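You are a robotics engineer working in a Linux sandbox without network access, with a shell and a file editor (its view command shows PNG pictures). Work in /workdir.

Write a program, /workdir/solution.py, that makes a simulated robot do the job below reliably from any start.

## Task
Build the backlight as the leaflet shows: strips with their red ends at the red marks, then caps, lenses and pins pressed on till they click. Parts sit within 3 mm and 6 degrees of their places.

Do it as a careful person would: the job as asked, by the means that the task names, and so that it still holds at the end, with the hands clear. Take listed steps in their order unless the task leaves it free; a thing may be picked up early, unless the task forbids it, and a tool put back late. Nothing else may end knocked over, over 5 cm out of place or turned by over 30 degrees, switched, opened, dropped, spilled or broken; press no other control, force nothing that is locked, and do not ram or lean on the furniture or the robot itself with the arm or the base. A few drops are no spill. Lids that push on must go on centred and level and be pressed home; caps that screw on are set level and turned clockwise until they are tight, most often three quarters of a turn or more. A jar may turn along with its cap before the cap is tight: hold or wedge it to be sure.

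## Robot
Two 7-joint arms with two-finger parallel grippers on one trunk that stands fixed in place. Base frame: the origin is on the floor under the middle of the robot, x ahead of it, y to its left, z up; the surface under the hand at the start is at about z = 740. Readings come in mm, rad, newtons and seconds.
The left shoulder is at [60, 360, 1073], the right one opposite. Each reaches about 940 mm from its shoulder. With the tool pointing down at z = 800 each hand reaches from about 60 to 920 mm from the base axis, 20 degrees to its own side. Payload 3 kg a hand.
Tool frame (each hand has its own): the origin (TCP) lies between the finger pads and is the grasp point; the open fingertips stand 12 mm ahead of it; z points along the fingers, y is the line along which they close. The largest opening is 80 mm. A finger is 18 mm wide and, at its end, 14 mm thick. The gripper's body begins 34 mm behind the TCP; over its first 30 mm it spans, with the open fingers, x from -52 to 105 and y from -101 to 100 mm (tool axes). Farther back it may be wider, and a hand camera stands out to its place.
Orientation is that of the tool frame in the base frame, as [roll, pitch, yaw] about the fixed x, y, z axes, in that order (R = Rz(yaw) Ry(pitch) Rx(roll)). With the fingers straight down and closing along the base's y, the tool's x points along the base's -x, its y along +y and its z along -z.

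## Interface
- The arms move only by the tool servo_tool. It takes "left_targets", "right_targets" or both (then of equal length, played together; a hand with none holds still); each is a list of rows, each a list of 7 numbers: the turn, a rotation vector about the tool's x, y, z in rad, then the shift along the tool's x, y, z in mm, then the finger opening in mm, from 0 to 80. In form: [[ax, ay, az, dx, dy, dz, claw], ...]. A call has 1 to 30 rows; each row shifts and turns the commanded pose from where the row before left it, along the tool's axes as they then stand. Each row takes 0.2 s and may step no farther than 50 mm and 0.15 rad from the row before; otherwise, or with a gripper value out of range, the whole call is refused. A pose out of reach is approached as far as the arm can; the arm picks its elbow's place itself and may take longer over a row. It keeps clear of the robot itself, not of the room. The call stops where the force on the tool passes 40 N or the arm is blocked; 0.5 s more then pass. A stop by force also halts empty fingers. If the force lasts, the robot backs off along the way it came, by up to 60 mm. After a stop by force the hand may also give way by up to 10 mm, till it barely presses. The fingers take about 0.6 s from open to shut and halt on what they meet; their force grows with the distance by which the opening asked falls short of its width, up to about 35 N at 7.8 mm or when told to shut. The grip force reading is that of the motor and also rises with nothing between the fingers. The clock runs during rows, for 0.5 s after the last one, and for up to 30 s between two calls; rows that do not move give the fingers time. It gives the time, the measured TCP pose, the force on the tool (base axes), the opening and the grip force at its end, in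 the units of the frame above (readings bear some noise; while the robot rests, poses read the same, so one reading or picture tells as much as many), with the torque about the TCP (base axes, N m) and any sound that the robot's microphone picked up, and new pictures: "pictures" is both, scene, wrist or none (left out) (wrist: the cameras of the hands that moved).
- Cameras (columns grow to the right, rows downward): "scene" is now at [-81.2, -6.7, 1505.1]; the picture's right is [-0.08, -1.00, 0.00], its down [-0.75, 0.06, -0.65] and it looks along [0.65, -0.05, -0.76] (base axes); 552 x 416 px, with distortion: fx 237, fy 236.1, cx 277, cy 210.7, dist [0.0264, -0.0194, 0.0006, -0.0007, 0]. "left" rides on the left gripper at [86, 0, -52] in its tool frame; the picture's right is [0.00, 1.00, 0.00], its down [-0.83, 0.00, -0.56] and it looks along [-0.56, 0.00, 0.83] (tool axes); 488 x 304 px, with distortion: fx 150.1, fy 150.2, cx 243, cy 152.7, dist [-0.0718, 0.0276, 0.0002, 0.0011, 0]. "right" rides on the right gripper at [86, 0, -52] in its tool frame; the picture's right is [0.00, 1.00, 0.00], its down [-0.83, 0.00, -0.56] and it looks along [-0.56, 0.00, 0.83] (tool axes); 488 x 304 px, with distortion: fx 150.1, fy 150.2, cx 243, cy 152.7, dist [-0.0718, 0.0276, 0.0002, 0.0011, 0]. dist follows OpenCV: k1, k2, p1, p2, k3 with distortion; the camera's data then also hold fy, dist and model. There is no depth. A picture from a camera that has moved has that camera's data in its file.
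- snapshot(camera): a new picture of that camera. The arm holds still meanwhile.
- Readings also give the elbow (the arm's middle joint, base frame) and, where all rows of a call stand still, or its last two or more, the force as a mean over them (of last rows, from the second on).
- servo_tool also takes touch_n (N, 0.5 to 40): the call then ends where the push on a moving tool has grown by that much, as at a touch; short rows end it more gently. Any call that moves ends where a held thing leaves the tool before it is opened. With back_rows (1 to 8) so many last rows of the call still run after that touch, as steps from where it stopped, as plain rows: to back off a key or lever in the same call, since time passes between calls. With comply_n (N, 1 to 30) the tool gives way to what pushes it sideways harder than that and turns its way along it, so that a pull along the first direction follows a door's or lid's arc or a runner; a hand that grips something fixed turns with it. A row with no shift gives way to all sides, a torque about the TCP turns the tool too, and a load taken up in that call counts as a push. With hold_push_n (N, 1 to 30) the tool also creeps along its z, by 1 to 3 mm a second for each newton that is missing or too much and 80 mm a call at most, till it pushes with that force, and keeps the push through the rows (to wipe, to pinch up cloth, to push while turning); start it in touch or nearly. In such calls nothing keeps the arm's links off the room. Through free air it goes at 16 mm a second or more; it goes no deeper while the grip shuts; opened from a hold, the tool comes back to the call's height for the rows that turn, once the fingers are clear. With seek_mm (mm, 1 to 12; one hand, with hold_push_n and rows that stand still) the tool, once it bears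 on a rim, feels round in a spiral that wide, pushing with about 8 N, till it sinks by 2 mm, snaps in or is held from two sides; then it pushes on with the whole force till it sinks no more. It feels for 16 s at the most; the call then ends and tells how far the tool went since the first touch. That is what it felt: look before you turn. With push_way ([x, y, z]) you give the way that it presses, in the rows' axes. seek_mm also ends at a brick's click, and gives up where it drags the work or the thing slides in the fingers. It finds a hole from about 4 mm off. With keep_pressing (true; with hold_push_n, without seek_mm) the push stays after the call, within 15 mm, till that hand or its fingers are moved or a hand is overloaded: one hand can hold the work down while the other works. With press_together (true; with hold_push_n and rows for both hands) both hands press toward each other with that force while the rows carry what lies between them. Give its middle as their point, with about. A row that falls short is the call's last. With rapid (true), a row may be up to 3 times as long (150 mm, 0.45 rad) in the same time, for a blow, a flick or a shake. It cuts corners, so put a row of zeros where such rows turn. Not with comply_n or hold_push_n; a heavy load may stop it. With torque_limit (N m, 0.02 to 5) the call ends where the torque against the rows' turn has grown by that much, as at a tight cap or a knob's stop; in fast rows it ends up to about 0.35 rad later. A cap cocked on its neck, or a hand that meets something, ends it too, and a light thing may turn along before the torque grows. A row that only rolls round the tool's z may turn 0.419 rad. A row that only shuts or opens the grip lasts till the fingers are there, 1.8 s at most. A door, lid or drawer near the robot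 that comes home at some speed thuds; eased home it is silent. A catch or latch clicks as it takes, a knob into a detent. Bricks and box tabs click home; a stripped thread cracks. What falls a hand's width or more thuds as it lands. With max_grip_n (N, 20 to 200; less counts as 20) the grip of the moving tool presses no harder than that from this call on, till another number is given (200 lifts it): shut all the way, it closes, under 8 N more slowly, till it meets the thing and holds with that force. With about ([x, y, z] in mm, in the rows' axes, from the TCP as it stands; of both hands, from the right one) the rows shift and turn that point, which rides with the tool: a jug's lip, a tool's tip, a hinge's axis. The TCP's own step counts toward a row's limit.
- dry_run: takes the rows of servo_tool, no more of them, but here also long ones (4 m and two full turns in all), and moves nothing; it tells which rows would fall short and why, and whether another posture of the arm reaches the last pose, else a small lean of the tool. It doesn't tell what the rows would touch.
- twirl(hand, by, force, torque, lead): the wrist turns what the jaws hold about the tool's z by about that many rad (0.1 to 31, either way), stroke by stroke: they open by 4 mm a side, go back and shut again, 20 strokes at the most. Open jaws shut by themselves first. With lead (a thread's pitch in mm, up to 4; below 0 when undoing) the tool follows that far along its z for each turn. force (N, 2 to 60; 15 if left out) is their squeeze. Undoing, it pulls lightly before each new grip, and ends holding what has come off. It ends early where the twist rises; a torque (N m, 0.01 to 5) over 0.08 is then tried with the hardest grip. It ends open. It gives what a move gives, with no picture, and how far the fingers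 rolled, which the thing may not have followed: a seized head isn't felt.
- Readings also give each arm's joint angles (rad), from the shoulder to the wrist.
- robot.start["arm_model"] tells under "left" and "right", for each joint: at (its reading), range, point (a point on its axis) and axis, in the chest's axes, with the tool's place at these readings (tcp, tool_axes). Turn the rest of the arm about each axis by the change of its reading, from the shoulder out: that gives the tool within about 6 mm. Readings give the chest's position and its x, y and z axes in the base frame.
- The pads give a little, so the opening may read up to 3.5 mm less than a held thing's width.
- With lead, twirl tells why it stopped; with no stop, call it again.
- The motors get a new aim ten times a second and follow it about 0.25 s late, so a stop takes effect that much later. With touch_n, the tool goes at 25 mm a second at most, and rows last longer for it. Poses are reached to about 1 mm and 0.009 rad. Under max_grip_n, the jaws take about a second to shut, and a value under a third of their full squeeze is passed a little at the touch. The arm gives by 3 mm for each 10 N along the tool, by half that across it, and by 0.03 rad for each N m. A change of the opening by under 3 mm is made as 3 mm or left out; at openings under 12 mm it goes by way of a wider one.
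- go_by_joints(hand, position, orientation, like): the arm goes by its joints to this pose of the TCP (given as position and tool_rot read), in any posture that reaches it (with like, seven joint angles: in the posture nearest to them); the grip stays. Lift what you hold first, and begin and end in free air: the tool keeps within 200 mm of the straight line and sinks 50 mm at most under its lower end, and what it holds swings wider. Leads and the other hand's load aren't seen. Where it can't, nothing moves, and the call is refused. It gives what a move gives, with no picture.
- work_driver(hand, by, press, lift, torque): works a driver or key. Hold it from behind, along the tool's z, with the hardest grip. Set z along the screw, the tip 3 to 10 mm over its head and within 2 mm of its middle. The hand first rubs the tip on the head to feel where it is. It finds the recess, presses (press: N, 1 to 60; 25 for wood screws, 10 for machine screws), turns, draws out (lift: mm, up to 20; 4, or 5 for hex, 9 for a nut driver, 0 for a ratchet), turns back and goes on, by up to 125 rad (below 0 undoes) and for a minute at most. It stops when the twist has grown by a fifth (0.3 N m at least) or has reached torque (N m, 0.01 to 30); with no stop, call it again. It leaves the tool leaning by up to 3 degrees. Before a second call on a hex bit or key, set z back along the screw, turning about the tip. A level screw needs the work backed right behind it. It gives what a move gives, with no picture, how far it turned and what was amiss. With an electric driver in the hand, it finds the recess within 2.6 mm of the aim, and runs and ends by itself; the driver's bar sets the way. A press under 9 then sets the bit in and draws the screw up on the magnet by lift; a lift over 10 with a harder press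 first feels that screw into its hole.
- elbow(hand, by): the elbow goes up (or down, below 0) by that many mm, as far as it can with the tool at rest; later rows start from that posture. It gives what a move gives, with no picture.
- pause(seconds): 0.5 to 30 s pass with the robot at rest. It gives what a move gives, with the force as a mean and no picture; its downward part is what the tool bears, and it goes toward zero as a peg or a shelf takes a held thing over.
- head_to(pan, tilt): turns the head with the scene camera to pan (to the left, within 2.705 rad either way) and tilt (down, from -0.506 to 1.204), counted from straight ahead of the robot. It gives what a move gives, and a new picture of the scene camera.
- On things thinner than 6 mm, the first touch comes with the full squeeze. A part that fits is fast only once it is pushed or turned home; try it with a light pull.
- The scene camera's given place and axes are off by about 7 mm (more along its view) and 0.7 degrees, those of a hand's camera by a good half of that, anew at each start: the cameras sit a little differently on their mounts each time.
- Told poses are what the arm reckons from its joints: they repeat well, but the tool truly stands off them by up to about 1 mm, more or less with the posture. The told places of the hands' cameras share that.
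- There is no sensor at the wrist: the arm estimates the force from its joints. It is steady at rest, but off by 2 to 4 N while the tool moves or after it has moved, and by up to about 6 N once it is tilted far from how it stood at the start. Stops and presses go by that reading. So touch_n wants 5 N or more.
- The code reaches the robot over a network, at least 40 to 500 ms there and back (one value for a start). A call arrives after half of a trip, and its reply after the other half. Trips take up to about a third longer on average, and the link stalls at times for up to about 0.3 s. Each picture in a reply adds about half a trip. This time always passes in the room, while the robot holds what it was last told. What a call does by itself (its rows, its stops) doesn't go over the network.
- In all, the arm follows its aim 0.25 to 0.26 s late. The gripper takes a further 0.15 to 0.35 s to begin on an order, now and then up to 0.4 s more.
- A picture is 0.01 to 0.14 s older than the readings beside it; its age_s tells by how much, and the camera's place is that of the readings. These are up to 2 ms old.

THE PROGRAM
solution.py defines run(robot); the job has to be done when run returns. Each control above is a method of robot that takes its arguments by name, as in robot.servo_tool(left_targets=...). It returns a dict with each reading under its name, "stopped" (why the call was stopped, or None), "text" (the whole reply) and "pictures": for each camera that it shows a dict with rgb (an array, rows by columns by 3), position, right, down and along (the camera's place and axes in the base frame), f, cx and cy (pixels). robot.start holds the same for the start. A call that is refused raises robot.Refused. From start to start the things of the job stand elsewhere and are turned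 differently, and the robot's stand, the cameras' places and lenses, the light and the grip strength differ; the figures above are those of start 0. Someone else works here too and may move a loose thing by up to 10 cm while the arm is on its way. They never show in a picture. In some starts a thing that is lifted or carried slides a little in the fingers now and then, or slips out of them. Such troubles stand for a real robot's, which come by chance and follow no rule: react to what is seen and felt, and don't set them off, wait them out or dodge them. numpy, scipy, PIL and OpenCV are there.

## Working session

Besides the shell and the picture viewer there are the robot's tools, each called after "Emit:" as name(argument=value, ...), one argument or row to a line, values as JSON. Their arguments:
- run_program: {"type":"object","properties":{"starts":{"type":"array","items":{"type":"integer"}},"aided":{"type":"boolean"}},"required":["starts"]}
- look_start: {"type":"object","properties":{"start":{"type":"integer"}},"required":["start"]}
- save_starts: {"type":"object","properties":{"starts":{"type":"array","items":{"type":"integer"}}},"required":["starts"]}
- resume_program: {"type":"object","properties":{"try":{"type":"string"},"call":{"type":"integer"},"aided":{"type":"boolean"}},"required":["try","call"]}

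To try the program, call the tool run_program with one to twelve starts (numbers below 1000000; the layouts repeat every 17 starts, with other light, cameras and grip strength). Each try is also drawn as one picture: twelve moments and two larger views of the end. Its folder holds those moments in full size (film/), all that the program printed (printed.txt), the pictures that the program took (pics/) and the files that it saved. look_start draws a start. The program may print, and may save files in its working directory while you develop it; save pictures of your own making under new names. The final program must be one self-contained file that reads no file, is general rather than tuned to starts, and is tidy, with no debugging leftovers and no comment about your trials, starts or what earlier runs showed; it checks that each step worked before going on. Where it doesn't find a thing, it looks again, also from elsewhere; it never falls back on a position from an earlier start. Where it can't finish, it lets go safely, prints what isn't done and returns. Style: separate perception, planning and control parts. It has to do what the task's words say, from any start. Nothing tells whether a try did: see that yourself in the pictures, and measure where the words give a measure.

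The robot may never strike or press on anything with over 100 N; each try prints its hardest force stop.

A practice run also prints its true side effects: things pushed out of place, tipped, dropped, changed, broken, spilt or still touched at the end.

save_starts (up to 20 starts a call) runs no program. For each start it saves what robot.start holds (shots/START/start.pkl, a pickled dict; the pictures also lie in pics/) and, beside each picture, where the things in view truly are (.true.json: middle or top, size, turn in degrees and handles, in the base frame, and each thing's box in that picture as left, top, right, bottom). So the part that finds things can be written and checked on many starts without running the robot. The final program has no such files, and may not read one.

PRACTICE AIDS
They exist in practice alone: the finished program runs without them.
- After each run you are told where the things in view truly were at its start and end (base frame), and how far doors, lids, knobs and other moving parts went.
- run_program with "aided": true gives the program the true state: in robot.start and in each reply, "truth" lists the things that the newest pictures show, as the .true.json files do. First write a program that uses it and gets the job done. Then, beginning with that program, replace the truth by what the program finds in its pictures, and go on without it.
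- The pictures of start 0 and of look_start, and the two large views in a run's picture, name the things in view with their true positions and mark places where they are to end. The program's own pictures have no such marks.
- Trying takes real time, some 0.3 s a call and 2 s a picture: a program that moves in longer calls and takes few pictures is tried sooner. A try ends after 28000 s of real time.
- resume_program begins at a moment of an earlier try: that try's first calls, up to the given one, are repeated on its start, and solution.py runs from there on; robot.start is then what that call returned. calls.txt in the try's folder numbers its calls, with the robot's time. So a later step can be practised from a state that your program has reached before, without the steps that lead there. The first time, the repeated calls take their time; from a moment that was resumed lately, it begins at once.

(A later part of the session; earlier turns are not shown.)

```bash
cd /workdir; cat src/c3_planner.py src/c2_relief.py
```

```text
@dataclass
class Transfer:
    """How a thing is taken, how the tool will lean at the put, and whether that is at a seat.

    hold is the thing's frame in the tool's; spare is how much deeper than pick
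    the fingers should go if they find room.
    """
    side: str
    pick: Pose
    hold: Frame
    width: float
    opening: float
    put_lean: float
    seating: bool = True
    spare: float = 0.0


class Planner:
    """Chooses poses and routes that the arms can reach and that touch nothing."""

    YAWS = np.arange(0, 360, 15) * DEG
    LEAN_RANGE = (-50 * DEG, 35 * DEG)
    LEAN_OVER_HOLDER = 41 * DEG
    TRAVEL_HEIGHT = 46.0
    DETOUR_COST = 5.0
    PARKING = vec(380, 520, 220)
    STATIONS = ((690, 420), (660, 120), (420, 120), (430, 420))

    def __init__(self, scene, arms, without=None):
        self.scene, self.arms = scene, arms
        self.relief = Relief(scene.table, scene.pieces(without))
        self._hole_costs = {}

    def _turn_cost(self, side, yaw):
        pose = self.arms[side].pose
        return 0.2 * abs(yaw - pose.yaw) + (apart(pose.position, self.parking(side).position) < 20)

    def _pose(self, side, grip, target, yaw, lean):
        return Pose.placing(grip, target, self.arms[side].reach.wound(target, yaw), lean)

    def _effort(self, side, pose, opening, width=None):
        reach = self.arms[side].reach
        strain = reach.strain(pose)
        across = (-reach.mirror * pose.frame([(0, 0, 0), (0, 0, -250)])[:, 1]).max()
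        trespass = max(0.0, across - 120) / 100 + max(0.0, across - 280) / 20
        return strain + trespass + crowding(self.relief, pose, opening, width) if np.isfinite(strain) else strain

    # Ways and views

    def route(self, side, goal, load):
        """A safe way from where an arm stands to the goal, with load's points in its hand, or None."""
        arm = self.arms[side]
        points = np.vstack([BODY_POINTS, finger_points(round(arm.opening))[::3], load])

        def lifted(pose):
            return pose.raised(max(0.0, self.scene.table + self.TRAVEL_HEIGHT - pose.frame(points)[:, 2].min()))

        def safe(way):
            steps = [step for a, b in zip(way, way[1:]) for step in a.steps_to(b, 15, 0.1)]
            return all(arm.reach.strain(step, 1) < np.inf and self.relief.clears(step.frame(points), 6, 1.5)
                       for step in steps)

        ends = [lifted(arm.pose), lifted(goal)]
        for radii, leaning, rise in itertools.product(((900,), (640,), (540, 500), (450,)), (1, 0), (0, 70, 160)):
            first, last = (arm.reach.within(end, *radii).raised(rise) for end in ends)
            vias = [first, lifted(replace(first, lean=leaning * first.lean)),
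                    lifted(replace(last, lean=leaning * last.lean)), last]
            way = [ends[0], *vias, ends[1]]
            if safe(way):
                return way + [goal]
        return None

    def parking(self, side):
        """Where an arm is out of the other one's way."""
        return Pose(self.PARKING * (1, self.arms[side].reach.mirror, 1) + self.scene.table * UP, 0.0)

    def stations(self, side, turn):
        """Poses that overlook an arm's half of the table; each turn has other ones."""
        mirror = self.arms[side].reach.mirror
        shift, yaw = (55 * heading(2.4 * turn), 25 * DEG * np.sin(2 * turn)) if turn else (np.zeros(3), 0.0)
        poses = [self._pose(side, CAMERA, vec(x, mirror * y, self.scene.table + 280) + shift, mirror * yaw, -18 * DEG)
                 for x, y in self.STATIONS]
        choices = [[self.arms[side].reach.within(pose, radius) for radius in (900, 680, 640, 600)] for pose in poses]
        usable = [[pose for pose in choice if self._effort(side, pose, 40) < np.inf] for choice in choices]
        return [choice[0] for choice in usable if choice]

    def look(self, side, target, distance, slant=0.0, yaws=YAWS):
        """The cost and the pose of a clear view of a point, from about that distance and angle off the vertical."""
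        def ray(yaw, off):
            return heading(yaw) * np.sin(slant + off) - UP * np.cos(slant + off)

        def pose(yaw, off, aside, length):
            return self._pose(side, CAMERA, target - length * ray(yaw, off), yaw, slant + off + aside - CAMERA_TILT)

        def further_cost(choice):
            sight_line = target - np.arange(22, choice[3], 3)[:, None] * ray(*choice[:2])
            return self._effort(side, pose(*choice).raised(-12), 40) if self.relief.clears(sight_line, 3, 0) else np.inf

        candidates = [(self._turn_cost(side, self.arms[side].reach.wound(target, yaw)) + abs(off) / 8
                       + abs(aside - 12) / 20 + further * 4, (yaw, off * DEG, aside * DEG, distance * (1 + further)))
                      for yaw in yaws for off in (0, -12, 12, 24, 36) for aside in (0, 12, 24)
                      for further in (0, 0.2, 0.5)]
        cost, choice = cheapest(candidates, further_cost)
        return cost, choice and pose(*choice)

    def calibration_looks(self, side):
        """Views of the chassis from several sides and distances."""
        chassis, reach = self.scene.chassis, self.arms[side].reach
        looks = [self.look(side, chassis((x, 0, FLOOR_HEIGHT)), distance, slant * DEG,
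                           reach.outward(chassis.origin) + (reach.mirror * turn + vec(0, -15, 15)) * DEG)
                 for x, distance, slant, turn in ((0, 270, 4, 0), (-70, 170, 0, 45), (-70, 150, 24, 0),
                                                  (40, 170, 0, -30), (-60, 170, 0, -90))]
        return [pose for _, pose in looks if pose]

    def bench(self, near, room=45):
        """Free places on the table, each with a cost for its distance and for being close to the edge."""
        places = self.scene.bare_table * (1, 1, 0) + self.scene.table * UP
        places = places[self.relief.under(places, room) < self.scene.table + 1]
        return [(apart(place, near) / 120 + max(0, 120 - self.scene.inland(place)) / 40, place) for place in places]

    def probe(self, side):
        """A pose in which the shut fingertips would just touch a free place on the table, or None."""
        reach = self.arms[side].reach
        poses = [(cost, Pose(place + FINGER_TIP * UP, reach.outward(place)))
                 for cost, place in self.bench(self.scene.chassis.origin, 60)]
        return cheapest(poses, lambda pose: self._effort(side, pose.raised(1), 0))[1]

    # Strips

    @staticmethod
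    def _strip_grips():
        """The cost of each way of holding a strip, with its frame in the tool's, its width and the bite it lacks."""
        for turn, lean in itertools.product(vec(0, 180, 90, -90) * DEG, vec(0, -10, 10, -20, 20) * DEG):
            across = abs(np.sin(turn)) < 0.5
            if across:
                for offset, spare in itertools.product((0, -18, 18, -45, 45, -64, 64, -100, 100, 125), (0, 1.5, 3)):
                    tool = Pose(vec(offset, 0, 7.5 + spare), turn, lean)
                    yield (abs(lean) * 7 + abs(offset) / 30 + spare ** 2 * (0.6 + abs(offset) / 60),
                           tool.frame.inverse(), 2 * STRIP_HALF[1], spare)
            for spare in (0, 2):
                tool = Pose.placing(FINGER_TIP * UP, vec(PLUG[0], 0, 1 + spare + FINGER_HALF_WIDTH * abs(np.sin(lean))),
                                    turn, lean)
                yield (abs(lean) * 14 + 6 + spare, tool.frame.inverse(),
                       2 * PLUG_HALF_WIDTH if across else PLUG_SPAN[1] - PLUG_SPAN[0], spare)

    def strip_transfer(self, strip):
        """The best way to take a strip, by its edges or its plug, that is to be laid on a bare rib, or None."""
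        def further_cost(choice):
            side, hold, width, opening, _ = choice
            effort = self._effort(side, self.laying(side, hold, strip), opening, width)
            return effort + self.rib(side, hold, width)[0] if np.isfinite(effort) else effort

        _, choice = cheapest([(cost + gap_cost, (side, hold, width, width + 2 * gap, spare))
                              for side in self.arms for cost, hold, width, spare in self._strip_grips()
                              for gap_cost, gap in ((0, 7), (2, 3.5))], further_cost)
        if choice is None:
            return None
        side, hold, width, opening, spare = choice
        pick = self.laying(side, hold, strip)
        return Transfer(side, pick, hold, width, opening, pick.lean, spare=spare)

    def laying(self, side, hold, place):
        """The pose that brings a strip, held like that, to a place, as nearly as a level closing line allows."""
        tool = place @ hold.inverse()
        pose = Pose.near(tool, self.arms[side].reach.wound(tool.origin, bearing(tool.axes[:, 1]) - np.pi / 2))
        grip = hold.inverse()(FINGER_TIP * UP) * (1, 0, 0)
        return Pose.placing(hold(grip), place(grip), pose.yaw, pose.lean)

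    def rib(self, side, hold, width):
        """The cost of the best bare rib for a strip held like that, and its seat with the tool's pose.

        Far ribs come first, so that no strip is carried over a laid one.
        """
        chassis, rack = self.scene.chassis, self.scene.furniture.get("rack", self.scene.chassis)
        face = grid(np.arange(-STRIP_HALF[0], STRIP_HALF[0], 3), (-STRIP_HALF[1] - 2, STRIP_HALF[1] + 2), 0)
        seats = sorted((seat for seat in self.scene.open_seats(None)
                        if self.relief.clears(chassis(seat.point + face.reshape(-1, 3)), 0, 1)),
                       key=lambda seat: -apart(chassis(seat.point), rack.origin))
        candidates = [(0.5 * rank, (seat, self.laying(side, hold, chassis @ Frame(seat.point))))
                      for rank, seat in enumerate(seats)]
        return cheapest(candidates, lambda pair: 1.5 * self._effort(side, pair[1], width + 6, width))

    # Caps, lenses and pins

    def part_transfer(self, part):
        """The best way to bring a part to a seat, or else one step nearer to that, or None."""
        cost, transfer = self._transfer(part, True)
        if cost > self.DETOUR_COST:
            detour_cost, detour = self._transfer(part, False)
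            if detour:
                detour_cost += self.place(detour.side, part, detour.hold, detour.put_lean)[0]
            if detour_cost + self.DETOUR_COST < cost:
                return detour
        return transfer

    def _handlings(self, part, advance):
        """The cost, yaw, pick lean and put lean of each way of handling a part.

        To advance is to seat an upright part, to stand up a lying one and to
        lay down an inverted one; else the part is only moved to a better place.
        """
        level = part.upright or part.inverted
        if part.upright or not advance:
            for yaw, lean in itertools.product(self.YAWS, (0, -10, 10, -20, 20, -30, 30)):
                skew = 0.0 if level else 3 * abs(np.sin(2 * yaw)) + 2 * abs(np.sin(yaw))
                yield abs(lean) / 8 + skew, yaw + part.yaw * (not level), lean * DEG, lean * DEG
            return
        turns = (itertools.product(self.YAWS, (np.pi / 2, -np.pi / 2)) if level
                 else [(part.yaw, part.tilt), (part.yaw + np.pi, -part.tilt)])
        low, high = self.LEAN_RANGE
        for (yaw, turn), lean in itertools.product(turns, np.linspace(low, high, 18)):
            put_lean = np.clip(lean + turn, low, self.LEAN_OVER_HOLDER if part.kind is PIN else high)
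            short = abs(lean + turn - put_lean) / DEG
            if short < (6 if part.kind is PIN else 11):
                yield short / 4 + abs(lean + put_lean) / (30 * DEG), yaw, lean, put_lean

    @staticmethod
    def _grips(part, yaw, lean, put_lean, seating):
        """A part's width between the pads, and the costs of some points of the tool at which its centre may be held."""
        turn = Frame(axes=Pose(np.zeros(3), yaw, lean).frame.axes.T @ part.frame.axes)
        points = turn(np.vstack([ring(radius, height, 72) for radius, height, _ in part.kind.profile]))
        low, high = points[:, 1].min(), points[:, 1].max()
        contacts = [points[abs(points[:, 1] - extreme) < 0.13] for extreme in (low, high)]
        put = Part.at(part.kind, Pose(np.zeros(3), 0, put_lean).frame @ turn)
        grips = []
        for x in (0, -1.5, 1.5, -3, 3, -5, 5, -7, 7):
            column = []
            for z in np.arange(6, 15, 0.5):
                grip = vec(x, -(low + high) / 2, z)
                bite = min(pad_margin(grip + contact).max() for contact in contacts)
                room = part.clearance + tip_height(grip, lean)
                drop = max(0.0, 0.5 - put.clearance - tip_height(grip, put_lean))
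                if bite > 1.8 and room > (1.3 if seating else 0.45) and drop < 5:
                    column.append((0.6 * max(0, 5 - bite) + 0.03 * x * x + 0.1 * abs(room - 3)
                                   + 0.6 * max(0, 1.5 - room) + 0.4 * drop, grip))
            grips += [min(column, key=lambda pair: pair[0]), column[-1]] if column else []
        return round(high - low), grips

    def _transfer(self, part, advance):
        seating = advance and part.upright
        level = part.upright or part.inverted
        grips = functools.lru_cache(None)(lambda *angles: self._grips(part, *angles, seating))
        seat_cost = functools.lru_cache(None)(lambda side, lean, *grip: self.seat(side, part.kind, vec(*grip), lean)[0])
        candidates = []
        for side, (cost, yaw, lean, put_lean) in itertools.product(self.arms, self._handlings(part, advance)):
            rough = self._pose(side, vec(0, 0, 10), part.centre, yaw, lean)
            if np.isfinite(self.arms[side].reach.strain(rough, 1)):
                if advance and part.kind is PIN and not seating:
                    cost += self._hole_cost(side, put_lean)
                width, points = grips(0.0 if level else yaw, lean, put_lean)
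                candidates += [(cost + grip_cost + gap_cost + self._turn_cost(side, rough.yaw),
                                (side, yaw, lean, put_lean, grip, width, width + 2 * gap))
                               for grip_cost, grip in points for gap_cost, gap in ((0, 6), (1, 4), (3, 2.5))]

        def further_cost(choice):
            side, yaw, lean, put_lean, grip, width, opening = choice
            effort = self._effort(side, self._pose(side, grip, part.centre, yaw, lean), opening, width)
            return effort + seat_cost(side, put_lean, *grip) if seating and np.isfinite(effort) else effort

        cost, choice = cheapest(candidates, further_cost)
        if choice is None:
            return cost, None
        side, yaw, lean, put_lean, grip, width, opening = choice
        pick = self._pose(side, grip, part.centre, yaw, lean)
        return cost, Transfer(side, pick, pick.frame.inverse() @ part.frame, width, opening, put_lean, seating)

    def _effort_over(self, side, place, yaw, lean):
        """A rough measure for handling a part at a place."""
        return self._effort(side, self._pose(side, FINGER_TIP * UP, place + 8 * UP, yaw, lean), 30)

    def _hole_cost(self, side, lean):
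        if (side, lean) not in self._hole_costs:
            self._hole_costs[side, lean] = min((self._effort_over(side, hole, yaw, lean)
                                                for hole in self.scene.free_holes() for yaw in self.YAWS), default=np.inf)
        return self._hole_costs[side, lean]

    def seat(self, side, kind, grip, lean):
        """The cost of the best open seat for a part held like that, and that seat with the tool's pose."""
        chassis = self.scene.chassis
        candidates = []
        for seat, yaw in itertools.product(self.scene.open_seats(kind), self.YAWS):
            pose = self._pose(side, grip, chassis(seat.point), yaw, lean)
            poor_view = (abs(chassis.inverse()(pose.frame(CAMERA))[:2]) - (90, 50)).clip(0).sum() / 60
            candidates.append((poor_view + self._turn_cost(side, pose.yaw), (seat, pose)))
        return cheapest(candidates, lambda pair: 1.5 * self._effort(side, pair[1], round(2 * kind.radius + 8)))

    def place(self, side, part, hold, lean):
        """The cost of the place from which a part is best taken on, and that place with the tool's pose.

        An upright pin goes into a hole of the holder, all else onto the table.
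        """
        put = Part.at(part.kind, Pose(np.zeros(3), 0, lean).frame @ hold)
        height = max(put.clearance, 0.5 - tip_height(hold.origin, lean))
        places = ([(0.0, hole) for hole in self.scene.free_holes()] if part.kind is PIN and put.upright
                  else self.bench(part.centre))
        low, high = self.LEAN_RANGE

        @functools.lru_cache(None)
        def onward_cost(taker, next_lean):
            if put.upright:
                return self.seat(taker, part.kind, vec(0, 0, 10), next_lean)[0]
            return self._hole_cost(taker, self.LEAN_OVER_HOLDER if next_lean < 0 else low) if part.kind is PIN else 0.0

        @functools.lru_cache(None)
        def next_cost(index, top_toward):
            if put.upright:
                ways = itertools.product(self.YAWS[::3], (0.0, -10 * DEG))
            elif put.inverted:
                ways = itertools.product(self.YAWS[::3], (low, high))
            else:
                ways = [(top_toward, low), (top_toward + np.pi, high)]
            return min(onward_cost(taker, way[1]) + 2 * (taker != side) + self._effort_over(taker, places[index][1], *way)
                       for way in ways for taker in self.arms)

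        def pose_at(index, yaw):
            return self._pose(side, hold.origin, places[index][1] + height * UP, yaw, lean)

        def further_cost(choice):
            index, yaw = choice
            effort = self._effort(side, pose_at(index, yaw), 32)
            top_toward = 0.0 if put.upright or put.inverted else yaw + put.yaw
            return effort + next_cost(index, top_toward) if np.isfinite(effort) else effort

        cost, choice = cheapest([(cost + 0.5 * self._turn_cost(side, self.arms[side].reach.wound(place, yaw)), (index, yaw))
                                 for index, (cost, place) in enumerate(places) for yaw in self.YAWS], further_cost)
        return cost, choice and (places[choice[0]][1], pose_at(*choice))


def skin(low, high, spacing):
    """Points on the surface of a box."""
    axes = [np.linspace(a, b, int(np.ceil((b - a) / spacing)) + 1) for a, b in zip(low, high)]
    points = np.stack(np.meshgrid(*axes), -1).reshape(-1, 3)
    return points[((points == low) | (points == high)).any(1)]


@functools.lru_cache
def finger_points(opening):
    return np.vstack([skin(low, high, 2.0 if high[2] > 0 else 4.0) for low, high in finger_boxes(opening)])


BODY_POINTS = np.vstack(
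    [skin(*PALM_BOX, 7.0), skin((-52, -22, -70), (-32, 22, -44.5), 6.0)]
    + [np.linspace((x, -23, z), (x, 23, z), 8) for a, b in zip(CAMERA_PROFILE, CAMERA_PROFILE[1:])
       for x, z in np.linspace(a, b, 6)]
    + [ring(62, z, 24) for z in range(-100, -300, -20)])


def tip_height(grip, lean):
    """How far the lowest corner of the fingertips lies above a point of the tool."""
    return (grip[2] - FINGER_TIP) * np.cos(lean) + grip[0] * np.sin(lean) - FINGER_HALF_WIDTH * abs(np.sin(lean))


def pad_margin(points):
    """How far inside the pads' rim points of the tool lie."""
    return np.minimum(FINGER_HALF_WIDTH - abs(points[:, 0]), FINGER_TIP - points[:, 2])


def crowding(relief, pose, opening, width=None):
    """0 where the gripper has plenty of room, more where it has less, infinite where it would touch.

    With width, the fingers must also be free to shut that far.
    """
    tool = pose.frame
    if relief.clears(tool(BODY_POINTS), 7, 2.0) and (
            width is None or relief.clears(tool(finger_points(width + 2)), 0, 0.4)):
        fingers = tool(finger_points(opening))
        for penalty, room in ((0.0, 5), (1.0, 3), (2.5, 2), (5.0, 1)):
            if relief.clears(fingers, room, 0.4):
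                return penalty
    return np.inf


def cheapest(candidates, further_cost):
    """The best of some (cost, item) pairs, where further_cost(item) is slow and never negative."""
    best = (np.inf, None)
    for cost, item in sorted(candidates, key=lambda pair: pair[0]):
        if cost >= best[0]:
            break
        best = min(best, (cost + further_cost(item), item), key=lambda pair: pair[0])
    return best
```

```bash
cd /workdir; cat src/b1_view.py src/b2_chassis.py
```

```text
# =============================================================================
# Perception: pictures and outline fitting
# =============================================================================

# Colour mixes in which the inside of an outline is brighter than its outside.
BRIGHT = vec(1, 1, 1) / 3
DARK = -BRIGHT
PALE = vec(1, 0, 0)
RED = vec(1, -0.5, -0.5)
BLUE = vec(-0.5, -0.5, 1)
YELLOW = vec(0.5, 0.5, -1)
NOT_GREEN = vec(2, -1.8, 0)
# Stands for an outline whose inside may differ from its outside in any way.
ANY = np.zeros(3)

TABLE_COLOUR = vec(70, 105, 97)


def colour_test(reds, blues, greens=(0, 999)):
    """A test for colours whose red and blue, as shares of green, and whose green lie in those ranges."""
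    def test(rgb):
        red, green, blue = np.moveaxis(rgb + 2, -1, 0)
        return ((reds[0] * green < red) & (red < reds[1] * green) & (blues[0] * green < blue)
                & (blue < blues[1] * green) & (greens[0] < green) & (green < greens[1]))
    return test


is_table = colour_test((0.5, 0.79), (0.8, 1.06), (35, 170))
is_neutral = colour_test((0.82, 1.12), (0.8, 1.15), (62, 999))
is_pale = colour_test((0.82, 1.12), (0.78, 1.15), (125, 999))
is_black = colour_test((0.8, 1.3), (0.9, 1.4), (0, 66))
is_wood = colour_test((1.08, 1.7), (0.35, 0.86))
is_blue = colour_test((0, 1.0), (1.35, 99), (20, 999))
is_red = colour_test((1.9, 99), (0.6, 2.0), (15, 999))
is_yellow = colour_test((1.02, 1.6), (0, 0.7), (70, 999))


@dataclass
class Optics:
    """What has been learnt about one camera: its mount error and colour cast."""
    mount: Frame = field(default_factory=Frame)
    gain: np.ndarray = field(default_factory=lambda: np.ones(3))
    calibrated: bool = False

    @property
    def doubt(self):
        """How far off the gripper may seem to be."""
        return 1.0 if self.calibrated else 5.0


class View:
    """One picture of a hand camera, with the tool's pose and the points of its load at that moment."""

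    def __init__(self, picture, optics, tool, opening, load=()):
        self.rgb = np.asarray(picture["rgb"], np.float32)
        self.optics, self.tool = optics, tool
        self.gripper_boxes = [*finger_boxes(opening), PALM_BOX]
        self.load_boxes = [(load.min(0), load.max(0))] if len(load) else []
        left, _, right = np.linalg.svd(
            np.array([picture["right"], picture["down"], picture["along"]], float).T)
        self.told = Frame(picture["position"], left @ right)
        self.focal = vec(picture["f"], picture.get("fy", picture["f"]))
        self.centre = vec(picture["cx"], picture["cy"])
        self.distortion = np.asarray(picture.get("dist", np.zeros(5)), float)

    @property
    def camera(self):
        return self.told @ self.optics.mount

    @property
    def of_load(self):
        """The same view for looking at the load instead of past it."""
        view = copy.copy(self)
        view.load_boxes = []
        return view

    def project(self, points):
        local = self.camera.inverse()(points)
        depth = np.maximum(local[..., 2], 1.0)
        x, y = local[..., 0] / depth, local[..., 1] / depth
        k1, k2, p1, p2, k3 = self.distortion
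        r2 = x * x + y * y
        bulge = 1 + r2 * (k1 + r2 * (k2 + r2 * k3))
        bent = np.stack([x * bulge + 2 * p1 * x * y + p2 * (r2 + 2 * x * x),
                         y * bulge + p1 * (r2 + 2 * y * y) + 2 * p2 * x * y], -1)
        return np.clip(bent * self.focal + self.centre, -1e4, 1e4)

    def sees(self, points, border=3):
        """Which points lie in the picture and are not behind the gripper or its load."""
        pixels = self.project(points)
        size = vec(*self.rgb.shape[1::-1])
        seen = ((pixels > border) & (pixels < size - 1 - border)).all(-1)
        to_tool = self.tool.inverse()
        eye = to_tool(self.camera.origin)
        step = 1 / (to_tool(np.asarray(points, float)[seen]) - eye + 1e-9)
        free = np.ones(len(step), bool)
        for low, high in self.gripper_boxes + self.load_boxes:
            a = (low - self.optics.doubt - eye) * step
            b = (high + self.optics.doubt - eye) * step
            enter, leave = np.minimum(a, b).max(-1), np.maximum(a, b).min(-1)
            free &= (enter > leave) | (enter > 1) | (leave < 0)
        seen[seen] = free
        return seen

    @property
    def rays(self):
        """The direction of every pixel."""
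        height, width, _ = self.rgb.shape
        flat = (grid(range(width), range(height))[..., :2] - self.centre) / self.focal
        flat = cv2.undistortPoints(flat.reshape(-1, 1, 2), np.eye(3), self.distortion).reshape(height, width, 2)
        return unit(np.dstack([flat, np.ones((height, width))]) @ self.camera.axes.T)

    def at_height(self, rays, height):
        eye = self.camera.origin
        return eye + rays * (height - eye[2]) / np.minimum(rays[..., 2:], -0.01)

    def blobs(self, test, rays, allowed=True):
        """The mean ray and the number of pixels of each region that passes a colour test."""
        mask = test(self.rgb * self.optics.gain) & allowed & (rays[..., 2] < -0.45)
        count, labels = cv2.connectedComponents(mask.astype(np.uint8))
        sums = np.stack([np.bincount(labels[mask], rays[mask][:, k], count) for k in range(3)], -1)
        return list(zip(unit(sums), np.bincount(labels[mask], minlength=count)))[1:]

    def colours_at(self, pixels):
        pixels = pixels.astype(np.float32)
        return self.optics.gain.astype(np.float32) * cv2.remap(
            self.rgb, pixels[..., 0], pixels[..., 1], cv2.INTER_LINEAR,
            borderMode=cv2.BORDER_REPLICATE)

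    def colours(self, points):
        """The colours of those points that can be seen."""
        points = np.asarray(points, float).reshape(-1, 3)
        points = points[self.sees(points)]
        return self.colours_at(self.project(points)[None])[0] if len(points) else np.zeros((0, 3))

    def find_edges(self, points, outline, axes, reach):
        """Searches across an outline for the steepest fall in its colour mix.

        Returns which points are visible, at which an edge was found, the
        outward normals in the picture and the edge's offsets along them.
        """
        pixels = self.project(points)
        along = unit(self.project(points + 0.1 * outline.tangents @ axes.T) - pixels)
        normals = np.stack([-along[:, 1], along[:, 0]], -1)
        steps = np.arange(-reach - 2, reach + 2.01, 0.25)
        colours = self.colours_at(pixels[:, None] + steps[:, None] * normals[:, None])
        falls = -4 * gaussian_filter1d(colours, 2.2, axis=1, order=1)
        fall = np.where(outline.mixes.any(1)[:, None], np.einsum("nsc,nc->ns", falls, outline.mixes),
                        np.hypot(falls @ BRIGHT * 0.7, falls @ YELLOW * 1.5))
        inner = fall[:, 8:-8]
        peaks = (inner >= fall[:, 7:-9]) & (inner >= fall[:, 9:-7])
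        favour = 1 - 0.4 * (steps[8:-8] / reach) ** 2
        best = np.where(peaks, inner * favour, -1).argmax(1)
        index = np.arange(len(points))
        before, peak, after = (fall[index, best + k] for k in (7, 8, 9))
        offsets = steps[best + 8] + 0.125 * (before - after) / np.minimum(before - 2 * peak + after, -1e-6)
        visible = self.sees(points)
        return visible, visible & peaks[index, best] & (peak > 4.0), normals, offsets


@dataclass
class Outline:
    """Points on a thing's edges, running anticlockwise round the brighter side."""
    points: np.ndarray
    tangents: np.ndarray
    mixes: np.ndarray

    @classmethod
    def of(cls, points, tangents, mix):
        return cls(points, unit(tangents), np.tile(mix, (len(points), 1)))

    @classmethod
    def join(cls, outlines):
        return cls(*(np.concatenate(column) for column in zip(*(vars(o).values() for o in outlines))))

    @classmethod
    def line(cls, start, end, mix, spacing=3.0, trim=0.0):
        start, end = vec(*start), vec(*end)
        length = np.linalg.norm(end - start)
        shares = np.linspace(trim, length - trim, max(2, round((length - 2 * trim) / spacing) + 1)) / length
        return cls.of(start + shares[:, None] * (end - start), np.tile(end - start, (len(shares), 1)), mix)

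    @classmethod
    def rectangle(cls, xs, ys, z, mix, spacing=3.0, trim=2.0):
        corners = [(xs[0], ys[0], z), (xs[1], ys[0], z), (xs[1], ys[1], z), (xs[0], ys[1], z)]
        return cls.join([cls.line(a, b, mix, spacing, trim)
                         for a, b in zip(corners, corners[1:] + corners[:1])])

    @classmethod
    def circle(cls, centre, radius, mix, count=16):
        spokes = ring(1.0, 0.0, count)
        return cls.of(vec(*centre) + radius * spokes, np.cross(UP, spokes), mix)

    @classmethod
    def silhouette(cls, pieces, eye, mix, spacing=1.5):
        """The outer contour of a union of convex point sets, as seen from eye."""
        ahead = unit(np.concatenate(pieces).mean(0) - eye)
        right = unit(np.cross(ahead, vec(0.36, 0.48, 0.8) if abs(ahead[2]) < 0.4 else vec(1, 0, 0)))
        basis = np.stack([right, np.cross(right, ahead)], -1)

        def flat(points):
            return (100 * (points - eye) @ basis / ((points - eye) @ ahead)[:, None]).astype(np.float32)

        hulls = [piece[cv2.convexHull(flat(piece), returnPoints=False)[:, 0]] for piece in pieces]
        outlines = []
        for hull in hulls:
            loop = np.vstack([hull, hull[:1]])
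            run = np.concatenate([[0], np.linalg.norm(np.diff(flat(loop), axis=0), axis=1).cumsum()])
            at = np.arange(0.01, run[-1], spacing)
            side = np.searchsorted(run, at) - 1
            sides = loop[side + 1] - loop[side]
            points = loop[side] + sides * ((at - run[side]) / (run[side + 1] - run[side]))[:, None]
            keep = np.ones(len(points), bool)
            for other in hulls:
                if other is not hull:
                    polygon = flat(other)
                    keep &= [cv2.pointPolygonTest(polygon, p.tolist(), True) < -0.7 for p in flat(points)]
            outlines.append(cls.of(points[keep], sides[keep], mix))
        return cls.join(outlines)

    def where(self, keep):
        return Outline(*(column[keep] for column in vars(self).values()))


@dataclass
class Fit:
    values: np.ndarray
    support: float
    count: int


def fit_outline(views, outline_from, place, spread, reaches, start=None):
    """Moves a model until its outline lies on the edges in all the views.

    outline_from(eye) gives the outline for an eye in the model's frame, and
    place(values, view) the model's frame.  spread is how far each value is
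    expected to lie from zero, reaches the search widths in pixels.  The
    result's support is the share of the visible outline that lies on an edge.
    """
    spread = np.asarray(spread, float)
    values = np.zeros(len(spread)) if start is None else np.array(start, float)
    hits = shown = 0
    for reach in reaches:
        slopes, misses, mixes, shown = [], [], [], 0
        for view in views:
            frame = place(values, view)
            outline = outline_from(frame.inverse()(view.camera.origin))
            if not len(outline.points):
                continue
            visible, found, normals, offsets = view.find_edges(frame(outline.points), outline, frame.axes, reach)
            points = outline.points[found]
            base = view.project(frame(points))
            moved = [view.project(place(values + 0.01 * step, view)(points)) for step in np.diag(spread)]
            slopes.append(100 * np.einsum("knc,nc->nk", np.array(moved) - base, normals[found]))
            misses.append(offsets[found])
            mixes.append(outline.mixes[found])
            shown += visible.sum()
        if sum(map(len, misses)) < 6:
            return Fit(values, 0.0, 0)
        misses = np.concatenate(misses)
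        # Blur makes bright things look a little larger; allow for it in each colour mix.
        groups = np.unique(np.concatenate(mixes), axis=0, return_inverse=True)[1].ravel()
        slopes = np.hstack([np.concatenate(slopes), 0.25 * np.eye(groups.max() + 1)[groups]])
        pull = np.zeros(slopes.shape[1])
        pull[:len(spread)] = values / spread
        step = np.zeros(slopes.shape[1])
        for scale in np.geomspace(reach, max(0.35, reach / 6), 5):
            weights = 1 / (1 + ((misses - slopes @ step) / scale) ** 2) / 0.5 ** 2
            weighted = slopes.T * weights
            step = np.linalg.solve(weighted @ slopes + np.eye(len(step)), weighted @ misses - pull)
        values = values + step[:len(spread)] * spread
        hits = int((abs(misses - slopes @ step) < 0.7).sum())
    return Fit(values, hits / max(shown, 1), hits)


# =============================================================================
# Perception: the large things
# =============================================================================

class Overview:
    """Several views merged into one plan of the workplace, at one height."""

    GRAIN = 4.0

    def __init__(self, views, height):
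        self.points = grid(np.arange(200, 1100, self.GRAIN), np.arange(-800, 801, self.GRAIN), height)
        self.colours = [view.colours_at(view.project(self.points)) for view in views]
        self.weights = [view.sees(self.points) * unit(view.camera.origin - self.points)[..., 2] ** 4
                        for view in views]

    def votes(self, test):
        """From 1 where all views pass a colour test to -1 where none does; 0 where none sees."""
        return (sum(weight * np.where(test(colours), 1, -1) for colours, weight in zip(self.colours, self.weights))
                / (sum(self.weights) + 0.01))

    def covered_by(self, frame, half, margin=0.0):
        return (abs(frame.inverse()(self.points)[..., :2]) < vec(*half) + margin).all(-1)

    def best_match(self, votes, pattern, size, yaws):
        """Where a pattern agrees best with the votes: the score, 2 at most, and its x, y and yaw.

        pattern(x, y) gives the regions that should and that should not have votes.
        """
        steps = np.arange(-(size // self.GRAIN), size // self.GRAIN + 1) * self.GRAIN
        best = (-np.inf,)
        for yaw in yaws:
            x, y, _ = np.moveaxis(grid(steps, steps) @ rotation(0, 0, yaw), -1, 0)
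            inside, around = pattern(x, y)
            scores = cv2.filter2D(votes, -1, inside / inside.sum() - around / around.sum(),
                                  borderType=cv2.BORDER_CONSTANT)
            cell = np.unravel_index(scores.argmax(), scores.shape)
            best = max(best, (scores[cell], *self.points[cell][:2], yaw))
        return best

    def find_box(self, votes, half, table, least):
        def pattern(x, y):
            beyond = np.maximum(abs(x) - half[0], abs(y) - half[1])
            return beyond < -2, (beyond > 3) & (beyond < 14)

        score, x, y, yaw = self.best_match(votes, pattern, np.hypot(*half) + 20, np.arange(0, 180, 3) * DEG)
        return Frame.level((x, y, table), yaw) if score > least else None


def slid(frame):
    """Placement for fit_outline: a frame that slides, rises and turns about its z."""
    return lambda values, _view=None: frame @ Frame.level(values[:3], values[3])


def nudged(frame):
    """Placement for fit_outline: a frame that moves freely."""
    return lambda values, _view=None: frame @ Frame.nudge(values)


def fit_level(views, outline_from, frame, spread, reaches):
    fit = fit_outline(views, outline_from, slid(frame), spread, reaches)
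    return slid(frame)(fit.values), fit


def both_ways(frame):
    return [frame, frame @ Frame.level((0, 0, 0), np.pi)]


def balance_colours(views, table):
    """A first white balance, from the colour that fills most of the workplace."""
    points = grid(np.arange(350, 800, 10), np.arange(-600, 601, 10), table)
    colours = np.concatenate([view.colours(points) for view in views]) + 1
    greener = colours[colours[:, 0] < np.percentile(colours[:, 0] / colours[:, 1], 50) * colours[:, 1]]
    views[0].optics.gain = views[0].optics.gain * TABLE_COLOUR / np.median(greener, axis=0)


def top_edges(half, height, mix):
    """Outline of a box's top, for fit_outline."""
    outline = Outline.rectangle((-half[0], half[0]), (-half[1], half[1]), height, mix, spacing=8, trim=6)
    return lambda _eye: outline


def box_contour(half, height, mix):
    return lambda eye: Outline.silhouette([slab(half, height)], eye, mix, spacing=3)


rim_outline = top_edges(CHASSIS_HALF, WALL_HEIGHT, NOT_GREEN)
holder_outline = box_contour(HOLDER_HALF, TRAY_HEIGHT, NOT_GREEN + DARK)


def over_the_wall(outline, eye):
    """Leaves out what the chassis' own walls hide."""
    shares = (WALL_HEIGHT - outline.points[:, 2:]) / (eye[2] - outline.points[:, 2:])
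    crossing = outline.points + shares * (eye - outline.points)
    return outline.where((abs(crossing[:, :2]) < vec(*CHASSIS_HALF) - WALL_THICKNESS - 2).all(1))


def socket_outline(eye, x=0.0, y=0.0):
    body = np.vstack([ring(SOCKET_RADIUS, FLOOR_HEIGHT), ring(SOCKET_RADIUS, SOCKET_HEIGHT)]) + vec(x, y, 0)
    return Outline.join([Outline.silhouette([body], eye, DARK, spacing=2),
                         Outline.circle((x, y, SOCKET_HEIGHT), SOCKET_BORE, DARK, 12)])


def chassis_outline(eye, bare_rows=RIB_ROWS):
    """The red marks, the sockets and the far edges of the ribs that are still bare."""
    pieces = [socket_outline(eye, x, y) for x, y in SOCKETS]
    for y in RIB_ROWS:
        mark = Outline.rectangle(MARK_SPAN, (y - MARK_HALF_WIDTH, y + MARK_HALF_WIDTH), FLOOR_HEIGHT, RED)
        lid = RIB_HEIGHT if y in bare_rows else LAID_STRIP_HEIGHT + PLUG_HEIGHT
        hidden_from = -STRIP_HALF[0] - 1 - max(0.0, eye[0] + STRIP_HALF[0]) * (lid - FLOOR_HEIGHT) / (eye[2] - lid)
        pieces.append(mark.where(mark.points[:, 0] < hidden_from))
    for y in bare_rows:
        for side in (-1, 1):
            edge = y + side * RIB_HALF_WIDTH
            if side * (edge - eye[1]) > 0:
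                pieces.append(Outline.line((side * 110, edge, RIB_HEIGHT), (-side * 110, edge, RIB_HEIGHT),
                                           DARK, spacing=12))
    return over_the_wall(Outline.join(pieces), eye)


def find_chassis(views, table):
    """Searches the whole table for the chassis; returns its frame, or None."""
    overview = Overview(views, table + WALL_HEIGHT)
    frame = overview.find_box(overview.votes(is_neutral), CHASSIS_HALF, table, 1.0)
    if frame is None:
        return None
    frame, _ = fit_level(views, rim_outline, frame, (10, 10, 0.01, 0.05), (6, 4, 3))
    marks = grid(np.arange(MARK_SPAN[0] - 4, MARK_SPAN[1] + 9, 2), np.add.outer(RIB_ROWS, (-6, 0, 6)).ravel(),
                 FLOOR_HEIGHT)
    redness = [sum((view.colours(way(marks)) @ RED > 30).sum() for view in views) for way in both_ways(frame)]
    return both_ways(frame)[int(np.argmax(redness))] if max(redness) > 2 * min(redness) + 5 else None


def darkest_spot(view, point, scope=7.0):
    """Looks for a hole of the holder near a point; returns how much darker than the top it is, and its middle."""
    steps = np.arange(-scope - 4, scope + 4.1, 0.5)
    points = point + grid(steps, steps)
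    if not view.sees(point + ring(scope, 0, 8)).all():
        return 0.0, point
    light = cv2.GaussianBlur(view.colours_at(view.project(points)).mean(-1), (0, 0), 3)
    inner = np.s_[8:-8, 8:-8]
    cell = np.unravel_index(light[inner].argmin(), light[inner].shape)
    return 1 - light[inner][cell] / np.percentile(light, 30), points[inner][cell]


def find_hole(view, point):
    """The middle of the holder's hole near a point, or None."""
    darkness, spot = darkest_spot(view, point)
    if darkness < 0.25:
        return None
    rim = Outline.circle((0, 0, 0), HOLDER_BORE, DARK)
    return fit_level([view], lambda _eye: rim, Frame(spot), (1, 1, 0.01, 0.001), (2, 2))[0].origin


def find_furniture(views, table):
    """Finds the chassis, the leaflet and what the parts are supplied on; returns their frames by name."""
    found = {"chassis": find_chassis(views, table)}
    low, trays = Overview(views, table), Overview(views, table + TRAY_HEIGHT)
    elsewhere = ~trays.covered_by(found["chassis"], CHASSIS_HALF, 4) if found["chassis"] else 1
    green, wood = trays.votes(is_table), trays.votes(is_wood)

    def lower_edge(x, y):
        along = abs(y) < LEAFLET_HALF_WIDTH
        beside = (abs(abs(y) - LEAFLET_HALF_WIDTH - 25) < 15) & (abs(x - 8) < 8)
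        return along & (x > 3) & (x < 45), (along & (x < -4) & (x > -20)) | beside

    score, x, y, yaw = low.best_match(-low.votes(is_table) * elsewhere * (low.points[..., 0] > 700), lower_edge,
                                      LEAFLET_HALF_WIDTH + 50, np.arange(-44, 45, 2) * DEG)
    if score > 1.2:
        found["leaflet"] = Frame.level((x, y, table), yaw)
        elsewhere = elsewhere & ~trays.covered_by(found["leaflet"] @ Frame((200, 0, 0)), (200, LEAFLET_HALF_WIDTH), 20)
    found["holder"] = trays.find_box(np.maximum(trays.votes(is_black), -green - 1) * elsewhere, HOLDER_HALF, table, 1.0)
    found["board"] = trays.find_box(wood * elsewhere, BOARD_HALF, table, 1.3)
    if found["board"]:
        elsewhere = elsewhere & ~trays.covered_by(found["board"], BOARD_HALF, 6)
    found["rack"] = trays.find_box(np.where(elsewhere, (wood - green) / 2, -1), RACK_HALF, table, 0.7)
    for name, outline_from in (("holder", holder_outline), ("board", top_edges(BOARD_HALF, TRAY_HEIGHT, PALE)),
                               ("rack", top_edges(RACK_HALF, RACK_PLATE, NOT_GREEN))):
        if found[name]:
            found[name], _ = fit_level(views, outline_from, found[name], (4, 4, 0.01, 0.04), (3, 2, 2))
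    if found["holder"]:
        found["holder"] = max(both_ways(found["holder"]), key=lambda way: sum(
            darkest_spot(view, hole)[0] ** 2 for view in views for hole in way(HOLDER_HOLES)))
    return {name: frame for name, frame in found.items() if frame}


def calibrate(views, chassis):
    """Learns a camera's mount error and colour cast from its views of the bare chassis.

    Returns the chassis' frame as that arm sees it, or None if the views don't agree.
    """
    optics = views[0].optics

    def place(values, view):
        return (view.camera @ Frame.nudge(values[4:]).inverse() @ view.told.inverse()
                @ slid(chassis)(values))

    spread = (8, 8, 0.05, 0.03, 5, 5, 5, 0.01, 0.01, 0.01)
    rough = fit_outline(views, rim_outline, place, spread, (14, 10, 6, 4, 3))
    fine = fit_outline(views, chassis_outline, place, spread, (4, 3, 2, 2, 2), rough.values)
    if fine.support < 0.6:
        return None
    optics.mount, optics.calibrated = Frame.nudge(fine.values[4:]), True
    chassis = slid(chassis)(fine.values)
    floor = chassis(grid(range(-120, 121, 10), (-36, -24, 24, 36), FLOOR_HEIGHT))
    white = np.concatenate([view.colours(floor) for view in views])
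    white = white[((white / optics.gain).max(1) < 250) & (white.min(1) > 120)]
    if len(white):
        optics.gain = optics.gain / np.median(white / white[:, 1:2], axis=0)
    return chassis


def strip_outline(_eye=None):
    x, y = STRIP_HALF
    return Outline.join(
        [Outline.line((-side * 130, -side * y, 0), (side * 130, -side * y, 0), ANY, 8) for side in (1, -1)]
        + [Outline.circle((x, 0, 0), HOLE_RADIUS, DARK, 8) for x in STRIP_HOLES]
        + [Outline.circle((x, 0, DIODE_HEIGHT), DIODE_RADIUS, YELLOW, 12) for x in DIODES]
        + [Outline.rectangle(PLUG_SPAN, (-PLUG_HALF_WIDTH, PLUG_HALF_WIDTH), PLUG_HEIGHT, RED, 4)])


def fit_strip(views, frame, spread=(6, 6, 6, 0.05, 0.03, 0.03)):
    """Refines a strip's frame; returns None if no strip is there."""
    fit = fit_outline(views, strip_outline, nudged(frame), spread, (5, 3, 2, 2))
    return frame @ Frame.nudge(fit.values) if fit.support > 0.6 and fit.count > 25 else None


def find_strips(views, table):
    """Finds strips by a red plug with three yellow diodes in line."""
    yaws = np.arange(0, 360, 0.5) * DEG
    probes = np.array([[(x + dx, 0, DIODE_HEIGHT) for dx in (0, -9, 9)] for x in DIODES]) - PLUG
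    fan = np.stack([probes @ rotation(0, 0, yaw).T for yaw in yaws])
    plugs = [(view, ray) for view in views for ray, pixels in view.blobs(is_red, view.rays) if pixels > 5]
    strips = []
    for view, ray in sorted(plugs, key=lambda plug: plug[1][2]):
        guesses = np.array([view.at_height(ray, table + height + PLUG_HEIGHT) for height in range(2, 24, 3)])
        if any(apart(guess, strip(PLUG)) < 12 for guess in guesses for strip in strips):
            continue
        points = (guesses[:, None, None, None] + fan).reshape(-1, 3, 3)
        yellow = np.array([other.colours_at(other.project(points)) @ YELLOW for other in views])
        seen = np.array([other.sees(points[:, 0]) for other in views])
        contrast = (seen * (yellow[..., 0] - yellow[..., 1:].max(-1))).max(0).clip(0, 50)
        scores = contrast.reshape(len(guesses), len(yaws), len(DIODES)).sum(-1)
        index, turn = np.unravel_index(scores.argmax(), scores.shape)
        strip = scores.max() > 45 and fit_strip(views, Frame.level(guesses[index], yaws[turn]) @ Frame(-PLUG))
        if strip and all(apart(strip.origin, other.origin) > 12 for other in strips):
            strips.append(strip)
    return strips
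```

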